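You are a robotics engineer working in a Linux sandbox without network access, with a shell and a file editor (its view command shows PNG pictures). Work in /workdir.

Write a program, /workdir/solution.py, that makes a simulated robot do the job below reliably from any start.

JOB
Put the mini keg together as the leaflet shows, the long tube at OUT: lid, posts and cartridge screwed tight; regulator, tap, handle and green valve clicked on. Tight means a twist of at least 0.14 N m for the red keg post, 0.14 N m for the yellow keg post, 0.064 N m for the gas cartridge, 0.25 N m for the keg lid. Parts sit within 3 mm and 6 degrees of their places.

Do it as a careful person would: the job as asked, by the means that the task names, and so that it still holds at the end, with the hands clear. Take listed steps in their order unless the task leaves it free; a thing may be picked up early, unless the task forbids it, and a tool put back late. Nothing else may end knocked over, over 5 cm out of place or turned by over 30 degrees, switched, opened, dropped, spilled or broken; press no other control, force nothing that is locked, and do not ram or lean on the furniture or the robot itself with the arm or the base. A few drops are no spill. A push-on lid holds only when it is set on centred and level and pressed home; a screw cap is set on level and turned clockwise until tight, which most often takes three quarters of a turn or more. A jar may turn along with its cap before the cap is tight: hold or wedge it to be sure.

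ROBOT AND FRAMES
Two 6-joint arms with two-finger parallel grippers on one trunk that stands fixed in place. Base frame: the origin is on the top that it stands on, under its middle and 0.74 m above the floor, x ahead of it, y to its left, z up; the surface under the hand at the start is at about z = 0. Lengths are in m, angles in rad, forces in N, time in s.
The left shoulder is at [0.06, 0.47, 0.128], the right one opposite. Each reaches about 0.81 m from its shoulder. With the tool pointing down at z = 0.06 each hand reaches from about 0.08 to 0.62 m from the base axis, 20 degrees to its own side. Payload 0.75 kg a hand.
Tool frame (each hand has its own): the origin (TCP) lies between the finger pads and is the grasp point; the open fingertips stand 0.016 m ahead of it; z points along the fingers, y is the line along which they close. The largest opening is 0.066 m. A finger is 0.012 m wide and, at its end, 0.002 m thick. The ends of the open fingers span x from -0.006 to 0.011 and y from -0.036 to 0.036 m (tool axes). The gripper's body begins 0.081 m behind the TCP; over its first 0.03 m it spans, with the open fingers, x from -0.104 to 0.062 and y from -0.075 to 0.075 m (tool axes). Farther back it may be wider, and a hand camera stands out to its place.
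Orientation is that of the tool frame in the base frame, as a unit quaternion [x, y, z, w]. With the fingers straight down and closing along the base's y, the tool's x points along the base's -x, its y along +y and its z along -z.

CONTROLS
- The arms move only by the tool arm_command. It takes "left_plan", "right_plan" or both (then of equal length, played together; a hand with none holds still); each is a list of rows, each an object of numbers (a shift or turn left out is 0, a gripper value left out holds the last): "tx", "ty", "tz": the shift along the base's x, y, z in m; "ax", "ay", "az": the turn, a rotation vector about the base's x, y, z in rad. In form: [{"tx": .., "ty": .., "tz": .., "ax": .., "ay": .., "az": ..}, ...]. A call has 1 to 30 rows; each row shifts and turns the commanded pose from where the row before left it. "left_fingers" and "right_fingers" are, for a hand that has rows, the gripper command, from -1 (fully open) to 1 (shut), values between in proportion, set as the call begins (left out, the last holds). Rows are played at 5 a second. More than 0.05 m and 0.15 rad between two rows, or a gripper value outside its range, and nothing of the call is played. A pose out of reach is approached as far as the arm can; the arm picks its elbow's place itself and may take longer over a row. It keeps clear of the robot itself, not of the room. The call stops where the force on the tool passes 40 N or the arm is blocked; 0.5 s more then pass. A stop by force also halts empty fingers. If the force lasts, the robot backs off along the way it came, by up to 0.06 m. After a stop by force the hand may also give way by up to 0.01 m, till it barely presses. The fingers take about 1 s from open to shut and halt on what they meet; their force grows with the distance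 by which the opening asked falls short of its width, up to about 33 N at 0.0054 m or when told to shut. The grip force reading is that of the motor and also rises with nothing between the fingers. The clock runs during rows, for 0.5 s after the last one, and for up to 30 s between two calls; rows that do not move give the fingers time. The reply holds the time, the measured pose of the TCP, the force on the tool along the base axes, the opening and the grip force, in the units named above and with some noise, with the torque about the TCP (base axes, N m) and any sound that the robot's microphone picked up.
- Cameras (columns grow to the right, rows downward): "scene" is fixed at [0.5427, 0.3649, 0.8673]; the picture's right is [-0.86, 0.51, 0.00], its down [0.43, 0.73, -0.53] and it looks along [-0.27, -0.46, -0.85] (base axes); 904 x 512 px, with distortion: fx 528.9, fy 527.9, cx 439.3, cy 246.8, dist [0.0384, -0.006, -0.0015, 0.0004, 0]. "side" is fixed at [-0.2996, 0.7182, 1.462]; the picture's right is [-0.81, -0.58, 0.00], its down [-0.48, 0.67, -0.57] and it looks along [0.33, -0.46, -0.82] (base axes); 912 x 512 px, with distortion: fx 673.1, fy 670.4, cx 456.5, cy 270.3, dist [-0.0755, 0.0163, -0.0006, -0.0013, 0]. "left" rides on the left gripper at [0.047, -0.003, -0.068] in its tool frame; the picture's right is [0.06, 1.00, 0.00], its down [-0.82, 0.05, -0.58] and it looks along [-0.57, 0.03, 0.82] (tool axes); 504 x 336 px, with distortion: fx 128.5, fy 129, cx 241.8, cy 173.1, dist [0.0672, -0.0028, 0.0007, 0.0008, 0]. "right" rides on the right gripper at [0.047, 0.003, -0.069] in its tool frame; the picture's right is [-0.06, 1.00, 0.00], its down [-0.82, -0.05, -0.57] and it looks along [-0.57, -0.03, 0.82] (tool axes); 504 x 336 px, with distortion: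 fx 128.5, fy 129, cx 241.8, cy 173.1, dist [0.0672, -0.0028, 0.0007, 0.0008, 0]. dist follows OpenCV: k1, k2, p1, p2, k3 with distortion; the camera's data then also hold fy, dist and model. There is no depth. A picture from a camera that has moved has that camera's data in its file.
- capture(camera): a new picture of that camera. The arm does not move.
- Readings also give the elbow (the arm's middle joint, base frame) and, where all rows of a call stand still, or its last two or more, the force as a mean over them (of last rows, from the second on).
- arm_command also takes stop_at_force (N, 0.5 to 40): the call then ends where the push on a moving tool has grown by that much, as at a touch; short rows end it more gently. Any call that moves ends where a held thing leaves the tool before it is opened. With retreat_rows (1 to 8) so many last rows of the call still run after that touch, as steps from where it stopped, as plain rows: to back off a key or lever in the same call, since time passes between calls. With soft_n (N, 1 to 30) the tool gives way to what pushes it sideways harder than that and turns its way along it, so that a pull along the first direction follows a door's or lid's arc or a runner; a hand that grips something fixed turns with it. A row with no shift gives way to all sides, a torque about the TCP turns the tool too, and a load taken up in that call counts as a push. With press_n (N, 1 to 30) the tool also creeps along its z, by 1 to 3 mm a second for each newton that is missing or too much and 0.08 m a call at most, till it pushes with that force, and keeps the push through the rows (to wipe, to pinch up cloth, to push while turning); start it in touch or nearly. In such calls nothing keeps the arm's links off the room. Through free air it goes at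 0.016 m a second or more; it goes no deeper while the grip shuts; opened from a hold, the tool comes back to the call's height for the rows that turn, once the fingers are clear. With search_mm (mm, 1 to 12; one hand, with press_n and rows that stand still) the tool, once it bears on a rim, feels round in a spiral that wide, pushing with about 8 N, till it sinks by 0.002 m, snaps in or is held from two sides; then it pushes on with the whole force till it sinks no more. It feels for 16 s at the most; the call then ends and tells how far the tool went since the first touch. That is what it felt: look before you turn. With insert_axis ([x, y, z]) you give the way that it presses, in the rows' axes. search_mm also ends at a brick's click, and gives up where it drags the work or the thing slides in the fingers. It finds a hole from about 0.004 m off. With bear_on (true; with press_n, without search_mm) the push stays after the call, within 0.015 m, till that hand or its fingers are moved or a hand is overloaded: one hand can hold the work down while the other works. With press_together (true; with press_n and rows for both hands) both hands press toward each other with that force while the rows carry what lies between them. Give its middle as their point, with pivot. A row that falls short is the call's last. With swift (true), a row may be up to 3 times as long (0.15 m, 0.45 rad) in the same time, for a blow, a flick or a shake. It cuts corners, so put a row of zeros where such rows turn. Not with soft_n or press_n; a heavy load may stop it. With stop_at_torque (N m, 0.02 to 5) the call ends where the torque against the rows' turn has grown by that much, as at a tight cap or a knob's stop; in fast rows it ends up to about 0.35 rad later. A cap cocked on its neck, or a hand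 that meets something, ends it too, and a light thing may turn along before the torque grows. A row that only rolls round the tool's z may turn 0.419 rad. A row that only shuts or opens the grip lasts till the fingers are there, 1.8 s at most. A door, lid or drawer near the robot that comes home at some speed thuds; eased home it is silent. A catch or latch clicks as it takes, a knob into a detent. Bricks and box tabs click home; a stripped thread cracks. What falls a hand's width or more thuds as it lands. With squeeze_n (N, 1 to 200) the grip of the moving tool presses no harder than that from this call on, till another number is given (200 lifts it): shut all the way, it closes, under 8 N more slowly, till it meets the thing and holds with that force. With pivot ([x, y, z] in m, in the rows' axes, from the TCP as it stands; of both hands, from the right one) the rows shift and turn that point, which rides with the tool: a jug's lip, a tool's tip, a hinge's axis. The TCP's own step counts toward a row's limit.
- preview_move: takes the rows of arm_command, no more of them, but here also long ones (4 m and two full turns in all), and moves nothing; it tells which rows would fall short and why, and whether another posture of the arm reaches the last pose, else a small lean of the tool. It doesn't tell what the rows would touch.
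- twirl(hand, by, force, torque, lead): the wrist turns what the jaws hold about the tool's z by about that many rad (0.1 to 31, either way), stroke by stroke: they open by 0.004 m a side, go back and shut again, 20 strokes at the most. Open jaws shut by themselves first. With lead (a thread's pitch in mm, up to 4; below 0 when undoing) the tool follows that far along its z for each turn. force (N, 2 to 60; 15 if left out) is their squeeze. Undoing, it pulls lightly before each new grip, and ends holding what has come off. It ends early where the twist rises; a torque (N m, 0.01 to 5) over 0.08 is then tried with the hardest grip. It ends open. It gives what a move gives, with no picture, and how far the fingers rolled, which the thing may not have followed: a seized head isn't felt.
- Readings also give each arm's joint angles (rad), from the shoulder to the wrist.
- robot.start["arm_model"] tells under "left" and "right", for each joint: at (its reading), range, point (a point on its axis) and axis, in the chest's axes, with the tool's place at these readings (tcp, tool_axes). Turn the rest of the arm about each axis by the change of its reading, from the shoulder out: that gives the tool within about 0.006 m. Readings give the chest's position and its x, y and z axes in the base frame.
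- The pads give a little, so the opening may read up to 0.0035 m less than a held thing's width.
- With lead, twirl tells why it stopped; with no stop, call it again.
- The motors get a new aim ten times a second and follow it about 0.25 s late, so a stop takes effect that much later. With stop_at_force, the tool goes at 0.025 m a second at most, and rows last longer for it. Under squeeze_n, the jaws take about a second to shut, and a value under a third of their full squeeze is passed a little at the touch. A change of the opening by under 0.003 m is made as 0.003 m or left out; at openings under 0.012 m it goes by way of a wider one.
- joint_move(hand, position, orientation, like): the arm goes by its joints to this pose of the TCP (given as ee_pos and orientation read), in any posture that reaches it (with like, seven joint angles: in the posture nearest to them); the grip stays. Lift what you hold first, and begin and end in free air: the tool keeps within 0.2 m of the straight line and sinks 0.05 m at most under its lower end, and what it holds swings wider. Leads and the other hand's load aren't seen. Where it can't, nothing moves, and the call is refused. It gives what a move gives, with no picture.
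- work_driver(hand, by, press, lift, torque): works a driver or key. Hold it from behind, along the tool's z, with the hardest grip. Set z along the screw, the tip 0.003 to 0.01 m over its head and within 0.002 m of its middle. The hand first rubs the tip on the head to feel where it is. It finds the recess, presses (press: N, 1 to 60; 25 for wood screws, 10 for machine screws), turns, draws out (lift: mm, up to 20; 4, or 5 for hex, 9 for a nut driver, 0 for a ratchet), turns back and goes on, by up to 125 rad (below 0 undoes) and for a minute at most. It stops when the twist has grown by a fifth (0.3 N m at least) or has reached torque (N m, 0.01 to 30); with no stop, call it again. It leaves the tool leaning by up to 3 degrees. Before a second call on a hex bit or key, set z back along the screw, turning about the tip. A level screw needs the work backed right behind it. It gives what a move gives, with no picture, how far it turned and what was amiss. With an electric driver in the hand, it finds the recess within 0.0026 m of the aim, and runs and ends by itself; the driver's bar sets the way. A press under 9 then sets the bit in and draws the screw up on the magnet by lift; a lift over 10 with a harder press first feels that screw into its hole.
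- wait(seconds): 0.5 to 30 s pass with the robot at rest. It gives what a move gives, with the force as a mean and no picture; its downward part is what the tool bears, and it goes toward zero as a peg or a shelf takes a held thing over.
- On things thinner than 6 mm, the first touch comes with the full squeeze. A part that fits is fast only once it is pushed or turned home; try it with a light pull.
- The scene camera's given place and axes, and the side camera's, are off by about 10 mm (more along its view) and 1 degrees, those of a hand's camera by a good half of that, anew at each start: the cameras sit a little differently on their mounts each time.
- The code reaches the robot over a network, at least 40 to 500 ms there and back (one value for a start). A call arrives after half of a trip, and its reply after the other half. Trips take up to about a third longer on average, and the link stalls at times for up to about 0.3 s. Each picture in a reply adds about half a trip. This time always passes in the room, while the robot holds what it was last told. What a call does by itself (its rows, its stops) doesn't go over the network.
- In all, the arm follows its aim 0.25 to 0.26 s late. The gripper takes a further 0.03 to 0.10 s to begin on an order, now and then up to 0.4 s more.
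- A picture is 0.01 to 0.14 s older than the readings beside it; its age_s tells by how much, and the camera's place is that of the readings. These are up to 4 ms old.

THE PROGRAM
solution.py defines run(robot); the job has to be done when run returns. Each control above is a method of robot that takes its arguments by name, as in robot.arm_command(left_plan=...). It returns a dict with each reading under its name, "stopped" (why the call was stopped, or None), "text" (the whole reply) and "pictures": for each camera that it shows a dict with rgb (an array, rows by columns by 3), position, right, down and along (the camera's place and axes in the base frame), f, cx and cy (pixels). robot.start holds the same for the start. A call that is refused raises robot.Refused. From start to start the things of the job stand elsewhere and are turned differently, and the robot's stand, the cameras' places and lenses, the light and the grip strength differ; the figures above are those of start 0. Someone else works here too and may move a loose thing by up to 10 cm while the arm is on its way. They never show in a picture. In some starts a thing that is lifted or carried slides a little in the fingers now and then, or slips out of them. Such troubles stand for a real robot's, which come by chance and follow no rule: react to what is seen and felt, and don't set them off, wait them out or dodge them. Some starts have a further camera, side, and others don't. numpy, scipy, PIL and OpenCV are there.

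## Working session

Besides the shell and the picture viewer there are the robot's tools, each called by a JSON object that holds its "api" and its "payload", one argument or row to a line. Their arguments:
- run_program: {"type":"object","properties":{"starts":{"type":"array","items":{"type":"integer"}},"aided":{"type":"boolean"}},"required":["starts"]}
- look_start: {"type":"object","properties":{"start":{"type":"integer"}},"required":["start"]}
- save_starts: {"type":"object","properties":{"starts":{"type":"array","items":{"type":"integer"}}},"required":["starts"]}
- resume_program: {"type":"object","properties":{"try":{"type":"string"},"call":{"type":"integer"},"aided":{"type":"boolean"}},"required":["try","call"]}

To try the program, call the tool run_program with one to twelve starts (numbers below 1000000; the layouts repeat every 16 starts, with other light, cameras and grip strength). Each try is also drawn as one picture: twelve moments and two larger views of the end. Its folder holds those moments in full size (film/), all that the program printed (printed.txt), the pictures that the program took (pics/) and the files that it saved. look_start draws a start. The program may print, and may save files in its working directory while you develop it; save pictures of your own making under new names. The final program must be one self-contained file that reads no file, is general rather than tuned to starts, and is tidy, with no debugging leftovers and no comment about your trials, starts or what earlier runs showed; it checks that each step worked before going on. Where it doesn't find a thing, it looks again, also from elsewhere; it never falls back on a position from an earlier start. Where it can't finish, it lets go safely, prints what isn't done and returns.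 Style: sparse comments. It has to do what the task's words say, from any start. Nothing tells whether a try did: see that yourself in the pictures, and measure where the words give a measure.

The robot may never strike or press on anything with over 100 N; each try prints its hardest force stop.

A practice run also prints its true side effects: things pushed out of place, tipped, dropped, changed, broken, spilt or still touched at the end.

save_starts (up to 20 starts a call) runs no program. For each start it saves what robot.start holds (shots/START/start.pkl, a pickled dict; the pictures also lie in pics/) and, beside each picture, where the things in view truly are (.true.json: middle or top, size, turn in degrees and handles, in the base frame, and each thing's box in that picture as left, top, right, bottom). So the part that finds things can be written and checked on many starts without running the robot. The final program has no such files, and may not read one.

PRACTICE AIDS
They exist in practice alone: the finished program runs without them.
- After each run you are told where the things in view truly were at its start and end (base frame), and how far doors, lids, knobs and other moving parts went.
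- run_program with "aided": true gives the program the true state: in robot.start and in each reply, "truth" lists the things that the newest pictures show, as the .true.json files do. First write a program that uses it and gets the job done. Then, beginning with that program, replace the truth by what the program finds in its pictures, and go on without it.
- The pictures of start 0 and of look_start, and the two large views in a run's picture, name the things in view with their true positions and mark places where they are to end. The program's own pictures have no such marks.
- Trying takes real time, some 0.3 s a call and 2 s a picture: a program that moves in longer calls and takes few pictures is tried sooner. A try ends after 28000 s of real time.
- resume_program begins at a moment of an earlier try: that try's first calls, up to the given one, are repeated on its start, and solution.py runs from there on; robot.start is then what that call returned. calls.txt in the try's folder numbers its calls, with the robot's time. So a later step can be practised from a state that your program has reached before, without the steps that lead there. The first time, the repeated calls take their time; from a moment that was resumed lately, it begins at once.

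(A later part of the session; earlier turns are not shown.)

```bash
cd /workdir; cat src/55_parts.py src/60_survey.py src/65_scene.py
```

```text
# ---------------------------------------------------------------- telling the parts apart

CELL = 0.0025
VIEW_SLACK = (0.4 * MM, 0.003)


def likeness(colour, tint):
    """How well tints fit a material, from 0 to 1. A mirror shows the wood, but darker."""
    light, red, yellow = np.moveaxis(tint, -1, 0)
    warm, hue = red + yellow, red - 0.6 * yellow
    limits = {
        'steel': [(warm, -0.12, -0.35), (np.abs(hue), 0.25, 0.12), (light, -1.1, -0.6)],
        'black': [(light, -0.3, -0.8), (warm, 0.05, -0.2)],
        'mirror': [(light, 0, -0.3), (np.abs(hue), 0.15, 0.08)],
        'green': [(hue, -0.15, -0.4), (red, -0.15, -0.35)],
        'yellow': [(hue, -0.08, -0.25), (red, -0.45, -0.3)],
        'gold': [(hue, -0.03, -0.15), (red, -0.4, -0.25)],
        'red': [(hue, 0.25, 0.45)],
        'orange': [(red, 0.08, 0.22), (hue, 0.02, 0.08), (hue, 0.55, 0.4)],
        'brown': [(hue, 0.03, 0.08), (hue, 0.35, 0.25), (light, 0.1, -0.2)]}
    return np.prod([ramp(*limit) for limit in limits[colour]], axis=0)


def blockers_of(things):
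    return [(thing.kind.bodies, thing.pose) for thing in things if thing.kind.bodies]


def best_views(pictures, point, blockers, count):
    """The nearest pictures that show a point and its surroundings."""
    around = point + ring(0.012, 5)
    showing = [p for p in pictures if p.shows(p.project(around)).sum() > 3]
    showing.sort(key=lambda p: norm(p.eye - point))
    return list(itertools.islice((p for p in showing if hidden(p.eye, around, blockers).sum() < 2), count))


class Ground:
    """A patch of a level surface, and the pictures' views of it past the keg."""

    def __init__(self, pictures, low, high, level=0., keg=None):
        self.xs, self.ys = (np.arange(a, b, CELL) for a, b in zip(low, high))
        self.pictures, self.level, self.masks = pictures, level, []
        for picture in pictures:
            mask = picture.free.copy()
            if keg:
                uv = picture.project(carry(keg.pose, KEG.bodies[0].corners(24)))
                cv2.fillConvexPoly(mask, cv2.convexHull(uv.round().astype(np.int32)), 0)
            self.masks.append(cv2.erode(mask, np.ones((3, 3), np.uint8), borderValue=0))

    def chart(self, height, measure):
        """The mean over the pictures of a measure of tint, at a height above each cell."""
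        cells = grid(self.xs, self.ys, [self.level + height]).reshape(len(self.xs), -1, 3)
        total = weights = 0.
        for picture, mask in zip(self.pictures, self.masks):
            uv = picture.project(cells.astype(np.float32))
            weight = sample(mask, uv, cv2.INTER_NEAREST) / (norm(cells - picture.eye) / 0.3) ** 3
            total, weights = total + weight * measure(sample(picture.tint(), uv)), weights + weight
        return total / (weights + 0.15)

    def covers(self, point):
        return self.xs[0] < point[0] < self.xs[-1] and self.ys[0] < point[1] < self.ys[-1]

    def places(self, score, count, apart):
        return [np.array([self.xs[i], self.ys[j], self.level])
                for i, j in peaks(score, count, int(apart / CELL)) if score[i, j] > 0.08]


def colour_score(kind, poses, pictures, blockers):
    """For a stack of poses: how well the part's colours show on it, and not around it."""
    sums = np.zeros((4, len(poses)))
    for picture in pictures:
        for colour, points, normals in kind.coats:
            P, N = carry(poses, points), normals @ np.swapaxes(poses[:, :3, :3], 1, 2)
            facing = (unit(picture.eye - P) * N).sum(-1) / (4 if colour == 'mirror' else 1)
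            seen = ~hidden(picture.eye, P[len(P) // 2], blockers) / norm(picture.eye - P)
            ray = unit(P - picture.eye)
            side = N - ray * (N * ray).sum(-1, keepdims=True)
            for k, (where, weight) in enumerate(((P, np.maximum(facing, 0)),
                                                 (P + unit(side) * 0.005, (norm(side) > 0.9) * (colour != 'mirror')))):
                uv = picture.project(where)
                weight = weight * seen * picture.shows(uv)
                sums[2 * k] += (weight * likeness(colour, sample(picture.tint(), uv))).sum(1)
                sums[2 * k + 1] += weight.sum(1)
    return sums[0] / (sums[1] + 1) - 0.6 * sums[2] / (sums[3] + 1)


def fit_resting(kind, T, pictures, blockers, reaches=(3, 2, 1.5), start=None):
    tilt = 0.004 if abs(T[2, 2]) > 0.99 else 0.05
    doubt = np.array([0.006, 0.006, 0.003, tilt, tilt, 0.2])
    return Fit(pictures, edges_of(kind, blockers), T, kind.middle, doubt, reaches, slack=VIEW_SLACK, start=start)


def merit(kind, fit, pictures, blockers):
    return np.sqrt(max(colour_score(kind, fit.pose[None], pictures, blockers)[0], 0) * fit.score)


def refit(part, pictures, blockers):
    """Sets a part's pose from close pictures; it may be some millimetres off. Returns the merit."""
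    kind, T = part.kind, part.pose
    moves = frame(p=grid(*[span(6, 1.2)] * 3) * MM)
    fits = [fit_resting(kind, T, pictures, blockers, (4, 3, 2, 1.5))]
    fits += [fit_resting(kind, T, pictures, blockers, (2, 1.5, 1.5), start)
             for start in likeliest(pictures, edges_of(kind, blockers), T, moves)]
    merits = [merit(kind, fit, pictures, blockers) for fit in fits]
    part.pose = fits[np.argmax(merits)].pose
    return max(merits)


class Guess(Thing):
    """A part's likeliest pose near a place, for one way of resting."""

    def __init__(self, kind, rest, place, pictures, blockers, odds=1.):
        upright = kind.round and abs(rest[2, 2]) > 0.95
        reach = 0.004 if kind.round else 0.01
        x, y, yaw = grid(span(reach, reach / 2), span(reach, reach / 2),
                         [0] if upright else np.arange(24) * 15 * DEG).T
        poses = frame(p=place) @ shift(x, y) @ spin(yaw) @ rest
        views = best_views(pictures, place + UP * carry(rest, kind.skin)[:, 2].max(), blockers, 4)
        self.kind, self.pose, self.score = kind, poses[0], 0.
        if not views:
            return
        colours = colour_score(kind, poses, views[:3], blockers)
        starts = [colours.argmax(), (colours - (np.cos(yaw - yaw[colours.argmax()]) > 0)).argmax()]
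        for k in starts[:1 if upright else 2] if colours.max() > 0.15 else ():
            fit = fit_resting(kind, poses[k], views, blockers)
            score = merit(kind, fit, views, blockers) * (1 - 0.25 / len(views) ** 2) * odds
            if score > self.score:
                self.pose, self.score = fit.pose, score


def guesses_for(kind, ground, known, count=3):
    blockers = blockers_of(known)
    colour, points, _ = max((c for c in kind.coats if c[0] != 'mirror'), key=lambda c: len(c[1]))
    holes = [hole for thing in known if kind in thing.kind.holds for hole in carry(thing.pose, thing.kind.holes)]
    found = [Guess(kind, np.eye(4), hole, ground.pictures, blockers) for hole in holes if ground.covers(hole)]
    charts = {}
    for rest, odds in zip(kind.rests, kind.odds):
        P = carry(rest, points)
        height = round(np.percentile(P[:, 2], 75) / 0.004) * 0.004
        if height not in charts:
            charts[height] = ground.chart(height, lambda tint: likeness(colour, tint))
        r = norm(P[:, :2] - P[:, :2].mean(0)) / CELL
        inner, outer = (r.min(), r.max()) if kind is GASKET else (0, np.percentile(r, 70))
        score = disc_mean(charts[height], inner, outer) - disc_mean(charts[height], r.max() + 1, r.max() + 4)
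        found += [Guess(kind, rest, place, ground.pictures, blockers, odds)
                  for place in ground.places(score, count + 3 * (colour == 'steel'), 0.015)
                  if not any(len(t.kind.holes) and t.distance(place + UP * 0.008) < -3 * MM for t in known)]
    return found


def overlap(a, b):
    """Whether two things would lie in each other."""
    core = carry(a.pose, np.linspace(0.15, 0.85, 5)[:, None] * 2 * a.kind.middle)
    return a.kind is not GASKET and b.distance(core).min() < 2 * MM


def find_parts(kinds, ground, known, least=0.3):
    """The best fitting parts, as many of each kind as kinds holds, each in a place of its own."""
    wanted, found = list(kinds), []
    guesses = sum((guesses_for(kind, ground, known) for kind in dict.fromkeys(kinds)), [])
    ground.guesses = guesses
    for guess in sorted(guesses, key=lambda guess: -guess.score):
        others = found + [thing for thing in known if not len(thing.kind.holes)]
        if guess.score > least and guess.kind in wanted and not any(
                overlap(guess, other) or other in found and overlap(other, guess) for other in others):
            wanted.remove(guess.kind)
            found.append(guess)
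    return found


def edge_score(kind, poses, pictures):
    total, count = 0., 5.
    for picture in pictures:
        eye = carry(inverse(poses[0]), picture.eye)
        P, t = kind.bodies[0].outline(eye, max(norm(kind.solids[0].half) / 8, 0.006))
        uv, normal = edge_normals(picture, carry(poses, P), t @ np.swapaxes(poses[:, :3, :3], 1, 2))
        seen = picture.shows(uv)
        strength = np.max([picture.slope(uv + k * normal, normal) for k in (-1.5, 0, 1.5)], axis=0)
        total, count = total + (np.minimum(strength, 0.25) * seen).sum(1), count + seen.sum(1)
    return total / count


def fit_flat(kind, T, pictures, blockers, reaches=(4, 3, 2)):
    doubt = np.array([0.01, 0.01, 0.002, 0.002, 0.002, 0.1])
    return Fit(pictures, edges_of(kind, blockers), T, kind.middle, doubt, reaches, slack=VIEW_SLACK)


def find_block(kind, ground, known, parts):
    """A block, by the edges of its top round a dark hole or a standing part."""
    light = ground.chart(kind.middle[2], lambda tint: np.clip(tint[..., 0], -1, 0.4))
    dark = disc_mean(light, 5, 7) - disc_mean(light, 0, 1) - 2 * np.abs(disc_mean(light, 5, 7) - 0.25)
    places = ground.places(dark + 0.5, 8, 0.02) + [p.pose[:3, 3] * [1, 1, 0] for p in parts if p.pose[2, 2] > 0.95]
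    blockers, tried = blockers_of(known), []
    for place in places:
        views = best_views(ground.pictures, place + kind.middle, blockers, 4)
        turns = frame(p=place) @ spin(np.arange(120) * 3 * DEG)
        poses = np.vstack([turns @ shift(-hole[0]) for hole in kind.holes[:2]])
        if views and not any(thing.distance(place + UP * 0.005) < 0 for thing in known):
            scores = edge_score(kind, poses, views)
            tried.append((scores.max(), poses[scores.argmax()], views))
    fits = [fit_flat(kind, T, views, blockers) for _, T, views in sorted(tried, key=lambda t: -t[0])[:3]]
    best = max(fits, key=lambda fit: fit.score, default=None)
    if best:
        thing = Thing(kind, best.pose)
        thing.score = best.score
        return thing


def find_leaflet(pictures, keg):
    x, y, yaw = grid(np.arange(0.38, 0.64, 0.008), np.arange(-0.26, 0.1, 0.012), span(12, 4) * DEG).T
    poses = shift(x, y) @ spin(yaw)
    face = np.vstack([grid([0], span(200, 50), [12]), grid([0], [-198, 198], [60, 120])]) * MM
    beside = np.vstack([grid([-12], span(200, 50), [0]), grid([-5], [-235, 235], [0, 10])]) * MM
    score = 0.
    for picture in pictures:
        for points, sign in ((carry(LEAN, face), 1), (beside, -1)):
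            uv = picture.project(carry(poses, points))
            white = likeness('steel', sample(picture.tint(), uv))
            score = score + sign * ((white - 0.5) * picture.shows(uv)).sum(1)
    T = poses[score.argmax()]
    return fit_flat(LEAFLET, T, pictures, blockers_of([keg]), (8, 5, 3, 2))
# ---------------------------------------------------------------- getting to know the scene

def home_angles(arm):
    return np.array([arm.facing * 0.25, -0.45, 1.75, 0., 1.55, 0.])


def park(arm):
    if effort(arm.q, home_angles(arm)) > 0.3:
        arm.travel(home_angles(arm), rest=0)


def learn_mount(arm):
    for attempt in range(4):
        picture = arm.look()
        picture.free[:] = 1
        mount, score = find_mount(picture, arm.told_mount, arm.opening)
        if score > 0.7:
            arm.seen_mount = mount
            return
        arm.travel(home_angles(arm) + [0.3 * attempt * arm.facing, 0.2, -0.1, 0, 0, 0], rest=2)
    raise Trouble(f'the {arm.side} camera does not show its fingers')


def first_sight(arm, guesses):
    for x, y in guesses:
        q, _ = viewpoints(arm, np.array([x, y, DECK * MM]), (0.19, 0.22), range(-60, 31, 15))
        if len(q):
            arm.travel(q[np.argmin(effort(q, arm.q) + 4 * np.abs(q[:, 4] - 1.3))], rest=2)
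            picture = arm.look()
            fit = spot_keg(picture)
            if fit.score > 0.35 and fit.count > 150:
                return picture, fit
    raise Trouble('the keg was not found')


def learn_arm(world, arm, sights, keg, count=10):
    """Looks at the keg from postures that lie far apart and fits the arm's errors to that."""
    arms = world.arms[:world.arms.index(arm) + 1]
    own = [sights[-1][0].q]
    calibrate(arms, sights, keg)
    for k in range(count):
        q, _ = viewpoints(arm, keg.middle, (0.14, 0.17, 0.21), range(-75, 46, 15))
        novelty = effort(q[:, None], np.array(own)).min(1)
        arm.travel(q[np.argmax(np.minimum(novelty, 0.8 + 0.5 * k) - 0.25 * effort(q, arm.q))], rest=2)
        picture = arm.look()
        own.append(picture.q)
        fits = [fit_keg(picture, keg.pose, r) for r in ((8, 6, 4, 3, 2, 1.5), (4, 3, 2, 1.5))]
        fit = max(fits + [spot_keg(picture)] if k < 4 else fits, key=lambda fit: fit.score)
        if fit.score > 0.3:
            sights.append((picture, fit))
            calibrate(arms, sights, keg)
    for k, (picture, _) in enumerate(sights):
        picture.arm.place_camera(picture)
        sights[k] = picture, fit_keg(picture, keg.pose, (3, 2, 1.5))
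    return calibrate(arms, sights, keg)


def flat_pose(T):
    return frame(turn(Z, np.arctan2(T[1, 0], T[0, 0])), T[:3, 3] * [1, 1, 0])


def get_ready(world):
    unknown = obstacle('unseen', box((0, -700, 0), (700, 700, 140)), box((480, -700, 0), (700, 700, 300)))
    world.things.append(unknown)
    for arm in world.arms:
        learn_mount(arm)
    park(world.arms[1])
    sights, keg = [], None
    for arm in world.arms:
        guesses = [keg.middle[:2]] * 2 if keg else [(0.3, -0.1), (0.3, -0.3), (0.3, 0.05)]
        sights.append(first_sight(arm, guesses))
        if keg is None:
            keg = Thing(KEG, flat_pose(sights[0][1].pose))
            world.things.append(keg)
        miss = learn_arm(world, arm, sights, keg)
        note(arm.side, 'calib', np.median(miss), miss.max(), len(miss), min(f.score for _, f in sights))
        park(arm)
    return keg, unknown


def survey(world, keg, arms, low, high, most, enough=2.2, distances=(0.26, 0.3), room=0.03):
    """Pictures of a patch of the table, taken till every spot was seen well from several places."""
    spots = grid(np.arange(low[0], high[0], 0.025), np.arange(low[1], high[1], 0.025), [0.01])
    spots = spots[np.min([t.distance(spots) for t in world.things if t.kind.name != 'unseen'], axis=0) > 0.01]
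    targets = grid(*(np.linspace(a, b, int((b - a) / 0.11) + 3)[1:-1] for a, b in zip(low, high)), [0])
    seen, pictures = np.zeros(len(spots)), []
    for arm in arms:
        lens = arm.look()
        q = np.vstack([viewpoints(arm, target, distances, (-20, 0, 20), room, headings=9)[0]
                       for target in targets])
        gains = []
        for lens.pose in arm.tool(q) @ arm.mount():
            way = spots - lens.eye
            behind = KEG_BULK.hit(carry(inverse(keg.pose), lens.eye), unit(way)) < norm(way)
            gains.append((lens.shows(lens.project(spots)) & ~behind) * (0.3 / norm(way)) ** 2
                         * ramp(-unit(way)[:, 2], 0.6, 0.85))
        gains, taken = np.array(gains).reshape(-1, len(spots)), [arm.q + 9]
        own = norm(spots - arm.shoulder) < norm(spots - world.other(arm).shoulder) + 0.1
        for _ in range(most if len(q) else 0):
            want = np.maximum(enough - seen, 0) * (own | (arm is arms[-1]))
            fresh = ramp(effort(q[:, None], np.array(taken)).min(1), 0, 0.8)
            worth = np.minimum(gains, want) @ want * fresh
            k = np.argmax(worth / (2.5 + effort(q, arm.q)))
            if worth[k] < 6:
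                break
            arm.travel(q[k], rest=2)
            pictures.append(arm.look())
            seen += gains[k]
            taken.append(q[k])
        park(arm)
    return pictures


def close_views(world, point, count=3):
    """Pictures of a point from nearby, from sides that lie apart."""
    blockers, options = blockers_of(world.things), []
    for arm in world.arms:
        q, eyes = viewpoints(arm, point, (0.14, 0.17), (-45, -30, -15, 0, 15, 30), 0.02)
        free = [not hidden(eye, point + ring(0.012, 5, 0.012), [b for b in blockers if b[0] is KEG.bodies]).any()
                for eye in eyes]
        options.append((arm, q[free], eyes[free]))
    arm, q, eyes = max(options, key=lambda o: len(o[1]) * (1.5 if effort(o[0].q, home_angles(o[0])) > 0.3 else 1))
    park(world.other(arm))
    pictures = []
    for _ in range(count if len(q) else 0):
        apart = np.min([angle_between(eyes - point, p.eye - point) for p in pictures] + [np.full(len(q), 0.8)], axis=0)
        arm.travel(q[np.argmax(apart - 0.1 * effort(q, arm.q) - 3 * norm(eyes - point))], rest=2, opening=WIDE)
        pictures.append(arm.look())
    return pictures
# ---------------------------------------------------------------- keeping track of things

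SURE, POSSIBLE = 0.4, 0.28


def note(*words):
    pass


def shown(name, picture, *fits):
    pass


class Scene:
    """Where the keg, the parts and everything around them are."""

    def __init__(self, world):
        self.world, self.seated = world, []
        self.keg, unknown = get_ready(world)
        pictures = survey(world, self.keg, world.arms, WORK_LOW, WORK_HIGH, 10)
        world.things.append(Thing(LEAFLET, find_leaflet(pictures, self.keg).pose))
        world.things.remove(unknown)
        ground = Ground(pictures, WORK_LOW, WORK_HIGH, keg=self.keg)
        parts = find_parts([kind for kind in PARTS if kind is not POPPET], ground, world.things, 0.2)
        for kind in BLOCKS:
            world.things += filter(None, [find_block(kind, ground, world.things, parts)])
        world.things += parts
        world.things += find_parts([POPPET, POPPET], ground, world.things, 0.2)
        for part in sorted(self.loose(), key=lambda part: part.middle[1]):
            self.look_near(part.kind, part.middle, part)

    def loose(self, kind=None):
        return [thing for thing in self.world.things if isinstance(thing.kind, Part)
                and thing not in self.seated and kind in (None, thing.kind)]

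    def near(self, point, without=(), reach=0.15):
        return [t for t in self.world.things if t not in without and t.distance(point) < reach]

    def spot(self, kind, pictures, place, reach, without=None):
        """The best guess at a part round a place, on the table or on the keg."""
        known = [thing for thing in self.world.things if thing is not without]
        low, high = np.maximum(place[:2] - reach, WORK_LOW - 0.05), np.minimum(place[:2] + reach, WORK_HIGH + 0.05)
        found = find_parts([kind], Ground(pictures, low, high, keg=self.keg), known, POSSIBLE)
        if place[2] > DECK * MM:
            middle = self.keg.middle[:2]
            for level, reach in ((DECK * MM, 0.085), (LID_TOP * MM, 0.03)):
                found += find_parts([kind], Ground(pictures, middle - reach, middle + reach, level), known, POSSIBLE)
        return max(found, key=lambda guess: guess.score, default=None)

    def look_near(self, kind, place, old=None):
        """Looks closely for a part at or near a place; what it finds replaces old."""
        for _ in range(3):
            pictures = close_views(self.world, place)
            guess = self.spot(kind, pictures, place, 0.04, old)
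            if not guess or guess.score < SURE:
                guess = self.spot(kind, pictures, place, 0.14, old)
            note('look', kind.name, place * 1e3, guess and guess.score, guess and guess.middle * 1e3, guess and guess.pose[2, 2])
            if old:
                self.world.things.remove(old)
            if not guess:
                return None
            guess.score = refit(guess, pictures, blockers_of(self.near(guess.middle)))
            shown('look', pictures[-1], (kind, guess.pose))
            self.world.things.append(guess)
            if norm((guess.middle - place)[:2]) < 0.035:
                break
            old, place = guess, guess.middle
        return guess

    def search(self, kind):
        """Looks for a part all over the table and on the keg."""
        pictures = survey(self.world, self.keg, self.world.arms, WORK_LOW, WORK_HIGH, 10)
        ground = Ground(pictures, WORK_LOW, WORK_HIGH, keg=self.keg)
        places = [guess.middle for guess in find_parts([kind] * 3, ground, self.world.things, 0.2)]
        for place in places + [self.keg.middle + 0.01 * UP]:
            part = self.look_near(kind, place)
            if part:
                return part
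        raise Trouble(f'the {kind.name} was not found')
```

```bash
cd /workdir; cat src/70_plan.py src/80_handle.py src/85_steps.py
```

```text
# ---------------------------------------------------------------- choosing grasps

HEADINGS = np.arange(24) * 15 * DEG
LEANS = np.arange(-23, 25) * 7.5 * DEG
DEPTHS = np.array([13.5, 11., 8.]) * MM
PAD = np.array([(TIP[0] / MM + x, 0.2 + 0.097 * (16 - z), z) for z in np.arange(16, -30, -2.5)
                for x in np.linspace(min(-6, 0.36 * z - 10.3), max(6, 8.2 - 0.2 * z), 7)]) * MM
BACK_OFF, PLAY, RELEASE = 0.028, 0.014, 0.008


class Grasps:
    """All ways to hold a kind of part, by grip, heading, lean and depth.

    The last grip takes the part by its two ends, which only serves to move it on the table."""

    def __init__(self, kind):
        grips = np.vstack([kind.grips, [kind.height / 2, kind.height, 0]])
        index = grid(*(np.arange(len(a)) for a in (grips, HEADINGS, LEANS, DEPTHS)))
        self.shape = tuple(index.max(0) + 1)
        height, self.width, aside = grips[index[:, 0]].T
        heading, self.lean, self.depth = HEADINGS[index[:, 1]], LEANS[index[:, 2]], DEPTHS[index[:, 3]]
        self.by_ends = index[:, 0] == len(kind.grips)
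        self.point = np.stack([aside * np.sin(heading), -aside * np.cos(heading), height], 1)
        self.axes = turn(X, self.by_ends * np.pi / 2) @ turn(Z, heading)
        self.tool = (frame(self.axes, self.point) @ tool_frame(np.zeros(3), 0., self.lean)
                     @ shift(-TIP[0], 0, -self.depth))
        self.fits = ~self.by_ends | (np.abs(np.sin(heading)) < 0.01) & kind.round & (0.02 < kind.height < 0.056)
        part = Thing(kind, np.eye(4))
        for width in np.unique(self.width[self.fits]):
            own = self.fits & (self.width == width)
            tools = self.tool[own]
            gaps = part.distance(carry(tools, both_fingers(PAD, width))).reshape(len(tools), 2, -1).min(2)
            clear = (part.distance(carry(tools, BODY_BALLS[:, :3])) > BODY_BALLS[:, 3]).all(1)
            self.fits[own] = ((gaps > -0.3 * MM) & (gaps < 1.2 * MM)).all(1) & clear
        self.cost = 0.5 * (self.depth - DEPTHS[-1]) / (DEPTHS[0] - DEPTHS[-1]) + self.by_ends


@functools.lru_cache(None)
def grasps_of(kind):
    return Grasps(kind)


def posture_cost(arm, q):
    """Grows near the ends of the joints' ranges, with the arm stretched and the forearm rolled."""
    q = q - arm.facing * np.eye(6)[0]
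    return (3 * ramp(np.minimum(q - JOINT_LOW, JOINT_HIGH - q).min(-1), 0.25, 0) ** 2
            + 2 * ramp(q[..., 2], 1.1, 0.45) ** 2 + 0.3 * np.abs(q[..., 3]))


def access_cost(arm, tools, widths, play, ways, ignore):
    """How awkward it is to work at these frames, with the fingers from widths to play wider.

    The hand also has to shift by each of the ways."""
    q = arm.solve(np.array([tools] + [frame(p=way) @ tools for way in ways]))
    cost = np.where(arm.reaches(q).all(0), posture_cost(arm, q).max(0), np.inf)
    tips = np.flatnonzero(norm(hand_balls(0)[:, :3] - TIP) < 0.02)
    for width in np.unique(widths):
        own = np.flatnonzero(np.isfinite(cost) & (widths == width))
        if len(own):
            centres, radii = arm.balls(q[:, own], min(width + play, WIDE))
            ends = np.concatenate([centres[:, :, tips], arm.balls(q[:1, own], width)[0][:, :, tips]])
            near = arm.world.room(ends, radii[tips], arm, ignore).min(0)
            far = arm.world.room(np.delete(centres, tips, 2), np.delete(radii, tips), arm, ignore).min(0)
            cost[own] += np.where((near > -MM) & (far > MM),
                                  8 * ramp(near, 2.5 * MM, -MM) ** 2 + 6 * ramp(far, 14 * MM, 0) ** 2, np.inf)
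    return cost


def grounded(world, part):
    """The part's pose with the error in its height taken out, and how far it must rise to be free."""
    low = carry(part.pose, part.kind.skin)[:, 2].min()
    for thing in world.things:
        for hole in carry(thing.pose, thing.kind.holes):
            if norm(hole - part.pose[:3, 3]) < 0.008:
                return shift(z=hole[2] - low) @ part.pose, thing.middle[2] - hole[2] + 0.012
    level = min((0, DECK * MM, LID_TOP * MM), key=lambda level: abs(level - low))
    return shift(z=level - low) @ part.pose, 0.015


def pick_costs(arm, part):
    grasps = grasps_of(part.kind)
    pose, rise = grounded(arm.world, part)
    tools = pose @ grasps.tool
    cost = np.full(len(tools), np.inf)
    own = grasps.fits & (tools[:, 2, 2] < -0.15) & (np.abs(tools[:, 2, 1]) < 0.55)
    ways = [-BACK_OFF * tools[own, :3, 2], UP * rise]
    cost[own] = (access_cost(arm, tools[own], grasps.width[own], PLAY, ways, [part])
                 + grasps.cost[own] + 4 * np.abs(tools[own, 2, 1]))
    return cost.reshape(grasps.shape)


def place_costs(arm, kind, seat, rise, ignore):
    """By the hand's heading at the seat. Leaning a little to the camera's side shows the seat best."""
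    grasps = grasps_of(kind)
    own = ~grasps.by_ends & (np.abs(grasps.lean) < 91 * DEG)
    tools, cost = seat @ grasps.tool[own], np.full(len(own), np.inf)
    ways = [-BACK_OFF * tools[:, :3, 2], UP * rise]
    cost[own] = (access_cost(arm, tools, grasps.width[own], RELEASE, ways, ignore)
                 + 1.5 * (grasps.lean[own] - 0.2) ** 2)
    return cost.reshape(grasps.shape)


class Plan:
    """One of a kind's grasps, for an arm; yaw is how the part will be turned at its seat."""

    def __init__(self, arm, kind, index, cost, yaw=0.):
        grasps = grasps_of(kind)
        k = np.ravel_multi_index(index, grasps.shape)
        self.arm, self.cost, self.yaw = arm, cost, yaw
        self.tool, self.point, self.lean = grasps.tool[k], grasps.point[k], grasps.lean[k]
        self.width, self.axes, self.depth = grasps.width[k], grasps.axes[k], grasps.depth[k]
        self.opening = min(self.width + PLAY, WIDE)


def cheapest(plans):
    return min(plans, key=lambda plan: plan.cost)


def best_grasp(arm, kind, costs):
    return Plan(arm, kind, np.unravel_index(costs.argmin(), costs.shape), costs.min())


def best_transfer(arm, kind, pick, place, yaw_cost):
    steps = np.arange(len(HEADINGS))
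    total = pick[:, :, None] + place[:, None] + yaw_cost[steps - steps[:, None]][..., None, None]
    grip, taken, put, lean, depth = np.unravel_index(total.argmin(), total.shape)
    return Plan(arm, kind, (grip, taken, lean, depth), total.min(), HEADINGS[put - taken])


def free_spots(world, part, count=2):
    """For each arm, roomy places on the table that it reaches with ease."""
    xs, ys = np.arange(0.14, 0.5, 0.01), np.arange(-0.5, 0.24, 0.01)
    cells = grid(xs, ys, [0.01]).reshape(len(xs), -1, 3)
    room = np.min([thing.distance(cells) for thing in world.things if thing is not part], axis=0)
    spots = []
    for arm in world.arms:
        ease = np.minimum(room, 0.11) - 0.3 * np.abs(norm((cells - arm.shoulder)[..., :2]) - 0.38)
        spots += [cells[k] * [1, 1, 0] for k in peaks(ease, count, 8) if room[k] > 0.035]
    return spots


def on_table(kind, T):
    """The pose T moved to stand on the table at the origin."""
    return shift(*-carry(T, kind.middle)[:2], -carry(T, kind.skin)[:, 2].min()) @ T


def way_round(world, part, picks, places, yaw_cost):
    """Total cost, grasp and new pose for first moving a part to where it is better taken from."""
    start, kind, ways = part.pose, part.kind, [(np.inf, None, None)]
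    lying = kind.rests[0] if start[2, 2] < -0.7 else on_table(kind, start)
    yaws = [0] if kind.round and lying[2, 2] > 0.95 else HEADINGS[::3]
    for spot, yaw in itertools.product(free_spots(world, part), yaws):
        part.pose = frame(p=spot) @ spin(yaw) @ lying
        again = {arm: pick_costs(arm, part) for arm in world.arms}
        first = cheapest(best_grasp(arm, kind, picks[arm] + again[arm]) for arm in again)
        second = cheapest(best_transfer(arm, kind, again[arm], places[arm], yaw_cost) for arm in again)
        ways.append((first.cost + min(second.cost, 30), first, part.pose))
    part.pose = start
    return min(ways, key=lambda way: way[0])


def best_stroke(arm, part, height, width):
    """A grasp for screwing a part in, at the start of the longest arc that the hand can turn."""
    best = Plan(arm, part.kind, (0, 0, 0, 0), np.inf)
    best.width, best.opening, best.point = width, min(width + PLAY, WIDE), UP * height
    for lean in span(25, 5) * DEG:
        tools = tool_frame(best.point, HEADINGS, lean) @ shift(z=-DEPTHS[1])
        costs = np.tile(access_cost(arm, part.pose @ tools, np.full(len(tools), width), PLAY,
                                    [UP * 0.012, UP * -0.003], [part]), 2)
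        for last, count in itertools.product(range(len(tools)), range(3, len(tools))):
            cost = costs[last:last + count].max() + 30 / count + 8 * abs(lean)
            if cost < best.cost:
                best.cost, best.lean, best.arc = cost, lean, HEADINGS[count - 1]
                best.tool = tools[(last + count - 1) % len(tools)]
    return best
# ---------------------------------------------------------------- handling parts

HELD_DOUBT = np.array([1.1 * MM, 0.3 * MM, 1.1 * MM, 0.015, 0.02, 0.05])
SLID_DOUBT = np.array([4 * MM, 0.3 * MM, 4 * MM, 0.015, 0.15, 0.05])


class Hands(Scene):
    """Takes parts up and sets them down."""

    def sight_keg(self, picture, point):
        """The keg's pose as this picture shows it, best near a point of the keg."""
        things = [(self.keg, np.eye(4))] + [(part, part.seat) for part in self.seated]
        arm = picture.arm
        held = [(arm.load.kind.bodies, picture.tool @ arm.grip)] if arm.load else []

        def edges(picture, T):
            found = [edge_points(picture, thing.kind.bodies, T @ seat,
                                 held + [(o.kind.bodies, T @ s) for o, s in things if o is not thing],
                                 2.5 if thing is not self.keg else 4) for thing, seat in things]
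            return np.vstack([P for P, _ in found]), np.vstack([t for _, t in found])

        doubt = np.array([0.004, 0.004, 0.002, 0.01, 0.01, 0.03])
        fit = max((Fit([picture], edges, self.keg.pose, point, doubt, reaches)
                   for reaches in ((3, 2, 1.5), (8, 5, 3, 2, 1.5))), key=lambda fit: fit.score)
        note('keg', fit.score, difference(self.keg.pose, fit.pose, fit.about) * 1e3)
        self.keg.pose = flat_pose(fit.pose)
        for part in self.seated:
            part.pose = self.keg.pose @ part.seat
        return fit.pose

    def sight_load(self, picture):
        """Checks how the part lies in the fingers. A slide has to show clearly to be believed."""
        arm, tool = picture.arm, picture.tool
        kind, plan = arm.load.kind, arm.plan
        T, about = tool @ plan.grip, carry(plan.grip, plan.point)
        edges = edges_of(kind, blockers_of(self.near(T[:3, 3], [arm.load], 0.03)))
        axes = T[:3, :3] @ plan.axes
        fit = Fit([picture], edges, T, plan.point, HELD_DOUBT, (2.5, 2, 1.5), axes, (0.2 * MM, 0.002))
        x, z, tilt = grid(span(9, 1.5) * MM, span(9, 1.5) * MM, span(24, 3) * DEG).T
        moves = tool @ shift(x, 0, z) @ frame(turn(Y, tilt), about) @ frame(p=-about) @ inverse(tool)
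        slid = max((Fit([picture], edges, T, plan.point, SLID_DOUBT, (2, 1.5, 1.5), axes, start=start)
                    for start in likeliest([picture], edges, T, moves)), key=lambda fit: fit.score)
        note('load', fit.score, difference(plan.grip, inverse(tool) @ fit.pose, about) * 1e3,
             'slid', slid.score, difference(plan.grip, inverse(tool) @ slid.pose, about) * 1e3, arm.opening * 1e3)
        if slid.score > fit.score + 0.12:
            fit, plan.grip = slid, inverse(tool) @ slid.pose
        arm.grip = inverse(tool) @ fit.pose
        return fit

    def recheck(self, part, pictures):
        before = part.pose
        score = refit(part, pictures, blockers_of(self.near(part.middle, [part], 0.05)))
        note('fit', score, difference(before, part.pose, part.middle) * 1e3)
        shown('pick', pictures[-1], (part.kind, part.pose))
        if score < POSSIBLE:
            raise Trouble(f'the {part.kind.name} is not where it was')

    def close_in(self, part, plan):
        """Brings the open fingers round a part, looking at it on the way."""
        arm, pictures = plan.arm, []
        blockers = blockers_of(self.near(part.middle, [part], 0.05))

        def look():
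            pictures.append(arm.look())
            self.recheck(part, pictures)
            return part.pose @ plan.tool

        goal = part.pose @ plan.tool
        aside = arm.solve(goal @ frame(p=ring(0.04, 8, -0.05)[2:7]))
        aside = aside[arm.reaches(aside, 0.02)]
        eyes = (arm.tool(aside) @ arm.mount())[:, :3, 3]
        free = [not hidden(eye, part.middle + ring(0.008, 4), blockers).any() for eye in eyes]
        aside = aside[free][arm.room(aside[free]) > 0.012] if any(free) else []
        if len(aside):
            arm.travel(aside[effort(aside, arm.q).argmin()], 2, plan.opening)
            goal = look()
        arm.travel(arm.solve(arm.within_reach(goal @ shift(z=-BACK_OFF))), 2, plan.opening)
        arm.slide(look() @ shift(z=-0.01), rest=2)
        goal = look()
        arm.settle(goal @ shift(z=-0.01), TIP, 0.7 * MM, 2 * MM, 2)
        arm.slide(goal, rest=2)
        return arm.settle(goal, TIP, 0.7 * MM, 1 * MM, 2)

    def grip(self, part, plan, squeeze):
        arm = plan.arm
        arm.set_fingers(0, squeeze)
        note('shut', arm.opening * 1e3, plan.width * 1e3, arm.read('grasp_force'))
        if not -4.5 * MM < arm.opening - plan.width < 2.5 * MM:
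            raise Trouble(f'the fingers missed the {part.kind.name}')
        grip = inverse(arm.pose) @ part.pose
        plan.grip = shift(y=-carry(grip, plan.point)[1]) @ grip
        arm.load, arm.grip, arm.plan = part, plan.grip, plan

    def pick(self, part, plan):
        arm = plan.arm
        park(self.world.other(arm))
        rise = grounded(self.world, part)[1]
        note('close', self.close_in(part, plan) * 1e3)
        self.grip(part, plan, part.kind.squeeze)
        arm.slide(arm.within_reach(shift(z=rise + 0.01) @ arm.pose), rest=2)
        picture = arm.look()
        shown('held', picture, (part.kind, self.sight_load(picture).pose))

    def let_go(self, arm):
        part = arm.load
        part.pose = arm.pose @ arm.grip
        arm.load = None
        arm.set_fingers(arm.plan.width + RELEASE)
        arm.withdraw(BACK_OFF)

    def put_down(self, arm, pose):
        arm.travel(arm.solve(arm.within_reach(shift(z=0.025) @ pose @ inverse(arm.grip))), 2)
        self.sight_load(arm.look())
        low = carry(pose, arm.load.kind.skin)[:, 2].min()
        arm.slide(arm.within_reach(shift(z=-low) @ pose @ inverse(arm.grip)), step=0.005, rest=2)
        self.let_go(arm)

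    def choose(self, part, places, yaw_cost):
        """The best grasp that also serves at the seat; the part is moved first where that helps."""
        arms, kind = self.world.arms, part.kind
        for moves_left in (2, 1, 0):
            picks = {arm: pick_costs(arm, part) for arm in arms}
            plan = cheapest(best_transfer(arm, kind, picks[arm], places[arm], yaw_cost) for arm in arms)
            note('====', kind.name, plan.arm.side, 'cost', plan.cost, 'lean', plan.lean / DEG, 'depth', plan.depth * 1e3,
                 'at', plan.point * 1e3, 'yaw', plan.yaw / DEG)
            if plan.cost < 7 or not moves_left:
                break
            cost, first, pose = way_round(self.world, part, picks, places, yaw_cost)
            if not cost + 2 < plan.cost:
                break
            note('relay', cost, first.cost, first.arm.side, first.lean / DEG, pose[:3, 3] * 1e3)
            self.pick(part, first)
            self.put_down(first.arm, pose)
        if not np.isfinite(plan.cost):
            raise Trouble(f'no way to take the {kind.name}')
        return plan
# ---------------------------------------------------------------- putting parts on

class Thread:
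    """Pitch (mm) and turns of a thread; where the part is held (height and width, mm); the
    squeeze and the push on it (N); and the wrist's torque that shows it to be tight (N m)."""

    def __init__(self, pitch, turns, height, width, squeeze, push, tight):
        self.pitch, self.height, self.width = np.array([pitch, height, width]) * MM
        self.turns, self.squeeze, self.push, self.tight = turns, squeeze, push, tight


class Step:
    """A part's seat on the keg (x, z) and the way there, in mm.

    Counted from the seat, the part is free at clear, meets the narrow fit at mouth, is let go at
    lift and then stands at rest."""

    def __init__(self, kind, x, z, mouth, lift, rest, clear=0, thread=None, click=False):
        self.kind, self.seat, self.thread, self.click = kind, shift(x * MM, 0, z * MM), thread, click
        self.mouth, self.lift, self.rest, self.clear = np.array([mouth, lift, rest, max(clear, mouth)]) * MM


POST_THREAD = Thread(1.5, 3, 28, 17.4, 200, 2, 0.26)
STEPS = [
    Step(GASKET, 0, 112, 14, 13, 0),
    Step(LID, 0, 118, 8, 4, 4, thread=Thread(2, 2, 10, 53.6, 28, 6, 0.58)),
    Step(VALVE, 0, 125.5, 6.5, 3.5, 3.5, click=True),
    Step(SHORT_TUBE, -PORT_X, 90, 34, 22, 0),
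    Step(LONG_TUBE, PORT_X, 20, 104, 24, 0),
    Step(POPPET, -PORT_X, 120, 6, 0, 0),
    Step(POPPET, PORT_X, 120, 6, 0, 0),
    Step(RED_POST, -PORT_X, 112.7, 11.3, 4.5, 4.5, 32, POST_THREAD),
    Step(YELLOW_POST, PORT_X, 112.7, 11.3, 4.5, 4.5, 32, POST_THREAD),
    Step(REGULATOR, -PORT_X, 128, 17.5, 1, 1, click=True),
    Step(TAP, PORT_X, 128, 17.5, 1, 1, click=True),
    Step(CARTRIDGE, -PORT_X, 159, 9, 3, 3, thread=Thread(1, 3, 31, 17.8, 22, 2, 0.16)),
    Step(HANDLE, PORT_X, 160, 9, 1, 1, click=True)]
# Where a part is tried, in mm toward the camera and across: a picture tells least along the first.
TRIES = np.array([(0, 0), (1, 0), (-1, 0), (0, 0), (0, 0.9), (0, -0.9), (2, 0), (-2, 0), (3, 0), (-3, 0)]) * MM


class Bench(Hands):
    """Puts the parts on the keg."""

    def aim(self, arm, seat):
        """Looks at the held part and the keg; gives the tool frame that has the part in its seat."""
        picture = arm.look()
        load = self.sight_load(picture)
        keg = self.sight_keg(picture, seat[:3, 3])
        shown('aim', picture, (arm.load.kind, load.pose), (KEG, keg))
        return keg @ seat @ inverse(arm.grip)

    def hover(self, arm, step, seat):
        above = shift(z=step.clear + 0.016) @ self.keg.pose @ seat @ inverse(arm.grip)
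        arm.travel(arm.solve(arm.within_reach(above)), 2)
        home = self.aim(arm, seat)
        arm.slide(shift(z=step.clear + 0.004) @ home, step=0.004, rest=2, learn=0.8)
        if step.clear > step.mouth:
            home = self.aim(arm, seat)
            arm.settle(shift(z=step.clear + 0.004) @ home, arm.grip[:3, 3], 0.7 * MM, 2 * MM, 3)
            arm.slide(shift(z=step.mouth + 0.004) @ home, step=0.005, rest=2, learn=0.5)

    def insert(self, arm, step, seat):
        """Lowers the held part into its fit. Where it lands on the rim it is tried a little aside."""
        depth, highest, snaps = min(step.mouth - step.rest, 0.008), 0., self.world.snaps
        for ahead, across in TRIES:
            home, foot = self.aim(arm, seat), arm.grip[:3, 3]
            side = unit(home[:3, 1] * [1, 1, 0])
            home = frame(p=np.cross(UP, side) * ahead + side * across) @ home
            miss = arm.settle(shift(z=step.mouth + 0.003) @ home, foot, 0.3 * MM, 1.5 * MM)
            if step.kind is GASKET:
                return arm.slide(shift(z=step.lift) @ home, step=0.003, rest=2)
            arm.slide(shift(z=step.mouth - depth - 0.003) @ home, step=0.003, rest=2)
            height = (carry(arm.pose, foot) - carry(home, foot))[2]
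            note('try', ahead * 1e3, across * 1e3, 'settled', miss[:3] * 1e3, 'at', (carry(arm.pose, foot) - carry(home, foot)) * 1e3, 'mouth', step.mouth * 1e3, arm.read('wrist_force'))
            highest = max(highest, height)
            if height < max(step.mouth, highest) - 0.55 * depth or depth < 0.004:
                if step.lift < step.mouth - depth - 0.003:
                    arm.slide(shift(z=step.lift - 0.002) @ home, step=0.006, rest=2)
                if not step.click or self.click(arm, snaps):
                    return arm.relax()
            arm.slide(shift(z=step.mouth + 0.005) @ home, step=0.005, rest=2)
        raise Trouble(f'the {step.kind.name} does not go in')

    def click(self, arm, snaps):
        q = arm.q
        for force in (10, 15, 20, 25, 29, 33):
            if self.world.snaps == snaps:
                arm.press(q, arm.grip[:3, 3], force)
                note('press', force, arm.read('wrist_force'))
        arm.relax()
        return self.world.snaps > snaps

    def screw(self, part, step):
        """Turns a part clockwise, stroke by stroke, till the torque shows that it is tight."""
        thread = step.thread
        plan = cheapest(best_stroke(arm, part, thread.height, thread.width) for arm in self.world.arms)
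        if not np.isfinite(plan.cost):
            raise Trouble(f'no way to turn the {part.kind.name}')
        arm = plan.arm
        note('stroke', arm.side, plan.cost, plan.arc / DEG, plan.lean / DEG)
        park(self.world.other(arm))
        self.close_in(part, plan)
        while True:
            start, axis = part.pose @ plan.tool, part.pose[:3, 3]

            def turned(angles):
                return arm.solve(np.array([nudged(start, np.r_[0, 0, -sunk(a), 0, 0, -a], axis) for a in angles]))

            def sunk(angle):
                return min(thread.pitch * angle / (2 * np.pi), part.seat[2, 3] - step.seat[2, 3])

            self.grip(part, plan, thread.squeeze)
            arm.load = None
            angle, tight = self.stroke(arm, plan.arc, thread, turned)
            arm.relax()
            arm.set_fingers(plan.opening)
            part.turns += angle / (2 * np.pi)
            note('turns', part.turns, tight)
            if tight:
                break
            if part.turns > thread.turns + 1.5:
                raise Trouble(f'the {part.kind.name} does not get tight')
            arm.follow(turned(np.linspace(angle, 0, int(angle / 0.14) + 2)), rest=2)
            sink = shift(z=-sunk(angle))
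            part.seat, part.pose = sink @ part.seat, sink @ part.pose
            self.recheck(part, [arm.look()])
            arm.settle(part.pose @ plan.tool, UP * DEPTHS[1], 0.6 * MM, 1.5 * MM, 3)
        part.seat = step.seat
        arm.withdraw(BACK_OFF)

    def stroke(self, arm, arc, thread, turned):
        """How far the held part was turned, and whether it got tight."""
        angle, opening, log = 0., arm.opening, []
        while angle < arc - 0.05 and arm.opening > opening - 2.5 * MM:
            way = np.linspace(angle, min(angle + 0.5, arc), 7)
            path = turned(way)
            stopped = arm.follow(path[1:], rest=0, force=thread.push, stop_at_torque=0.75 * thread.tight)
            angle = way[-1]
            if stopped:
                angle = np.interp(arm.q[5], path[:, 5], way)
                arm.follow(turned(angle + np.arange(1, 5) * 0.03), rest=0, force=thread.push)
                angle += 0.12
            torque = arm.read('torque')[2]
            log.append(f'{"S" * stopped}{torque * 100:.0f}/{arm.read("wrist_force")[2]:.0f}')
            if torque > thread.tight:
                break
        note('stroke', ' '.join(log), arm.opening * 1e3)
        return angle, arm.read('torque')[2] > thread.tight
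```

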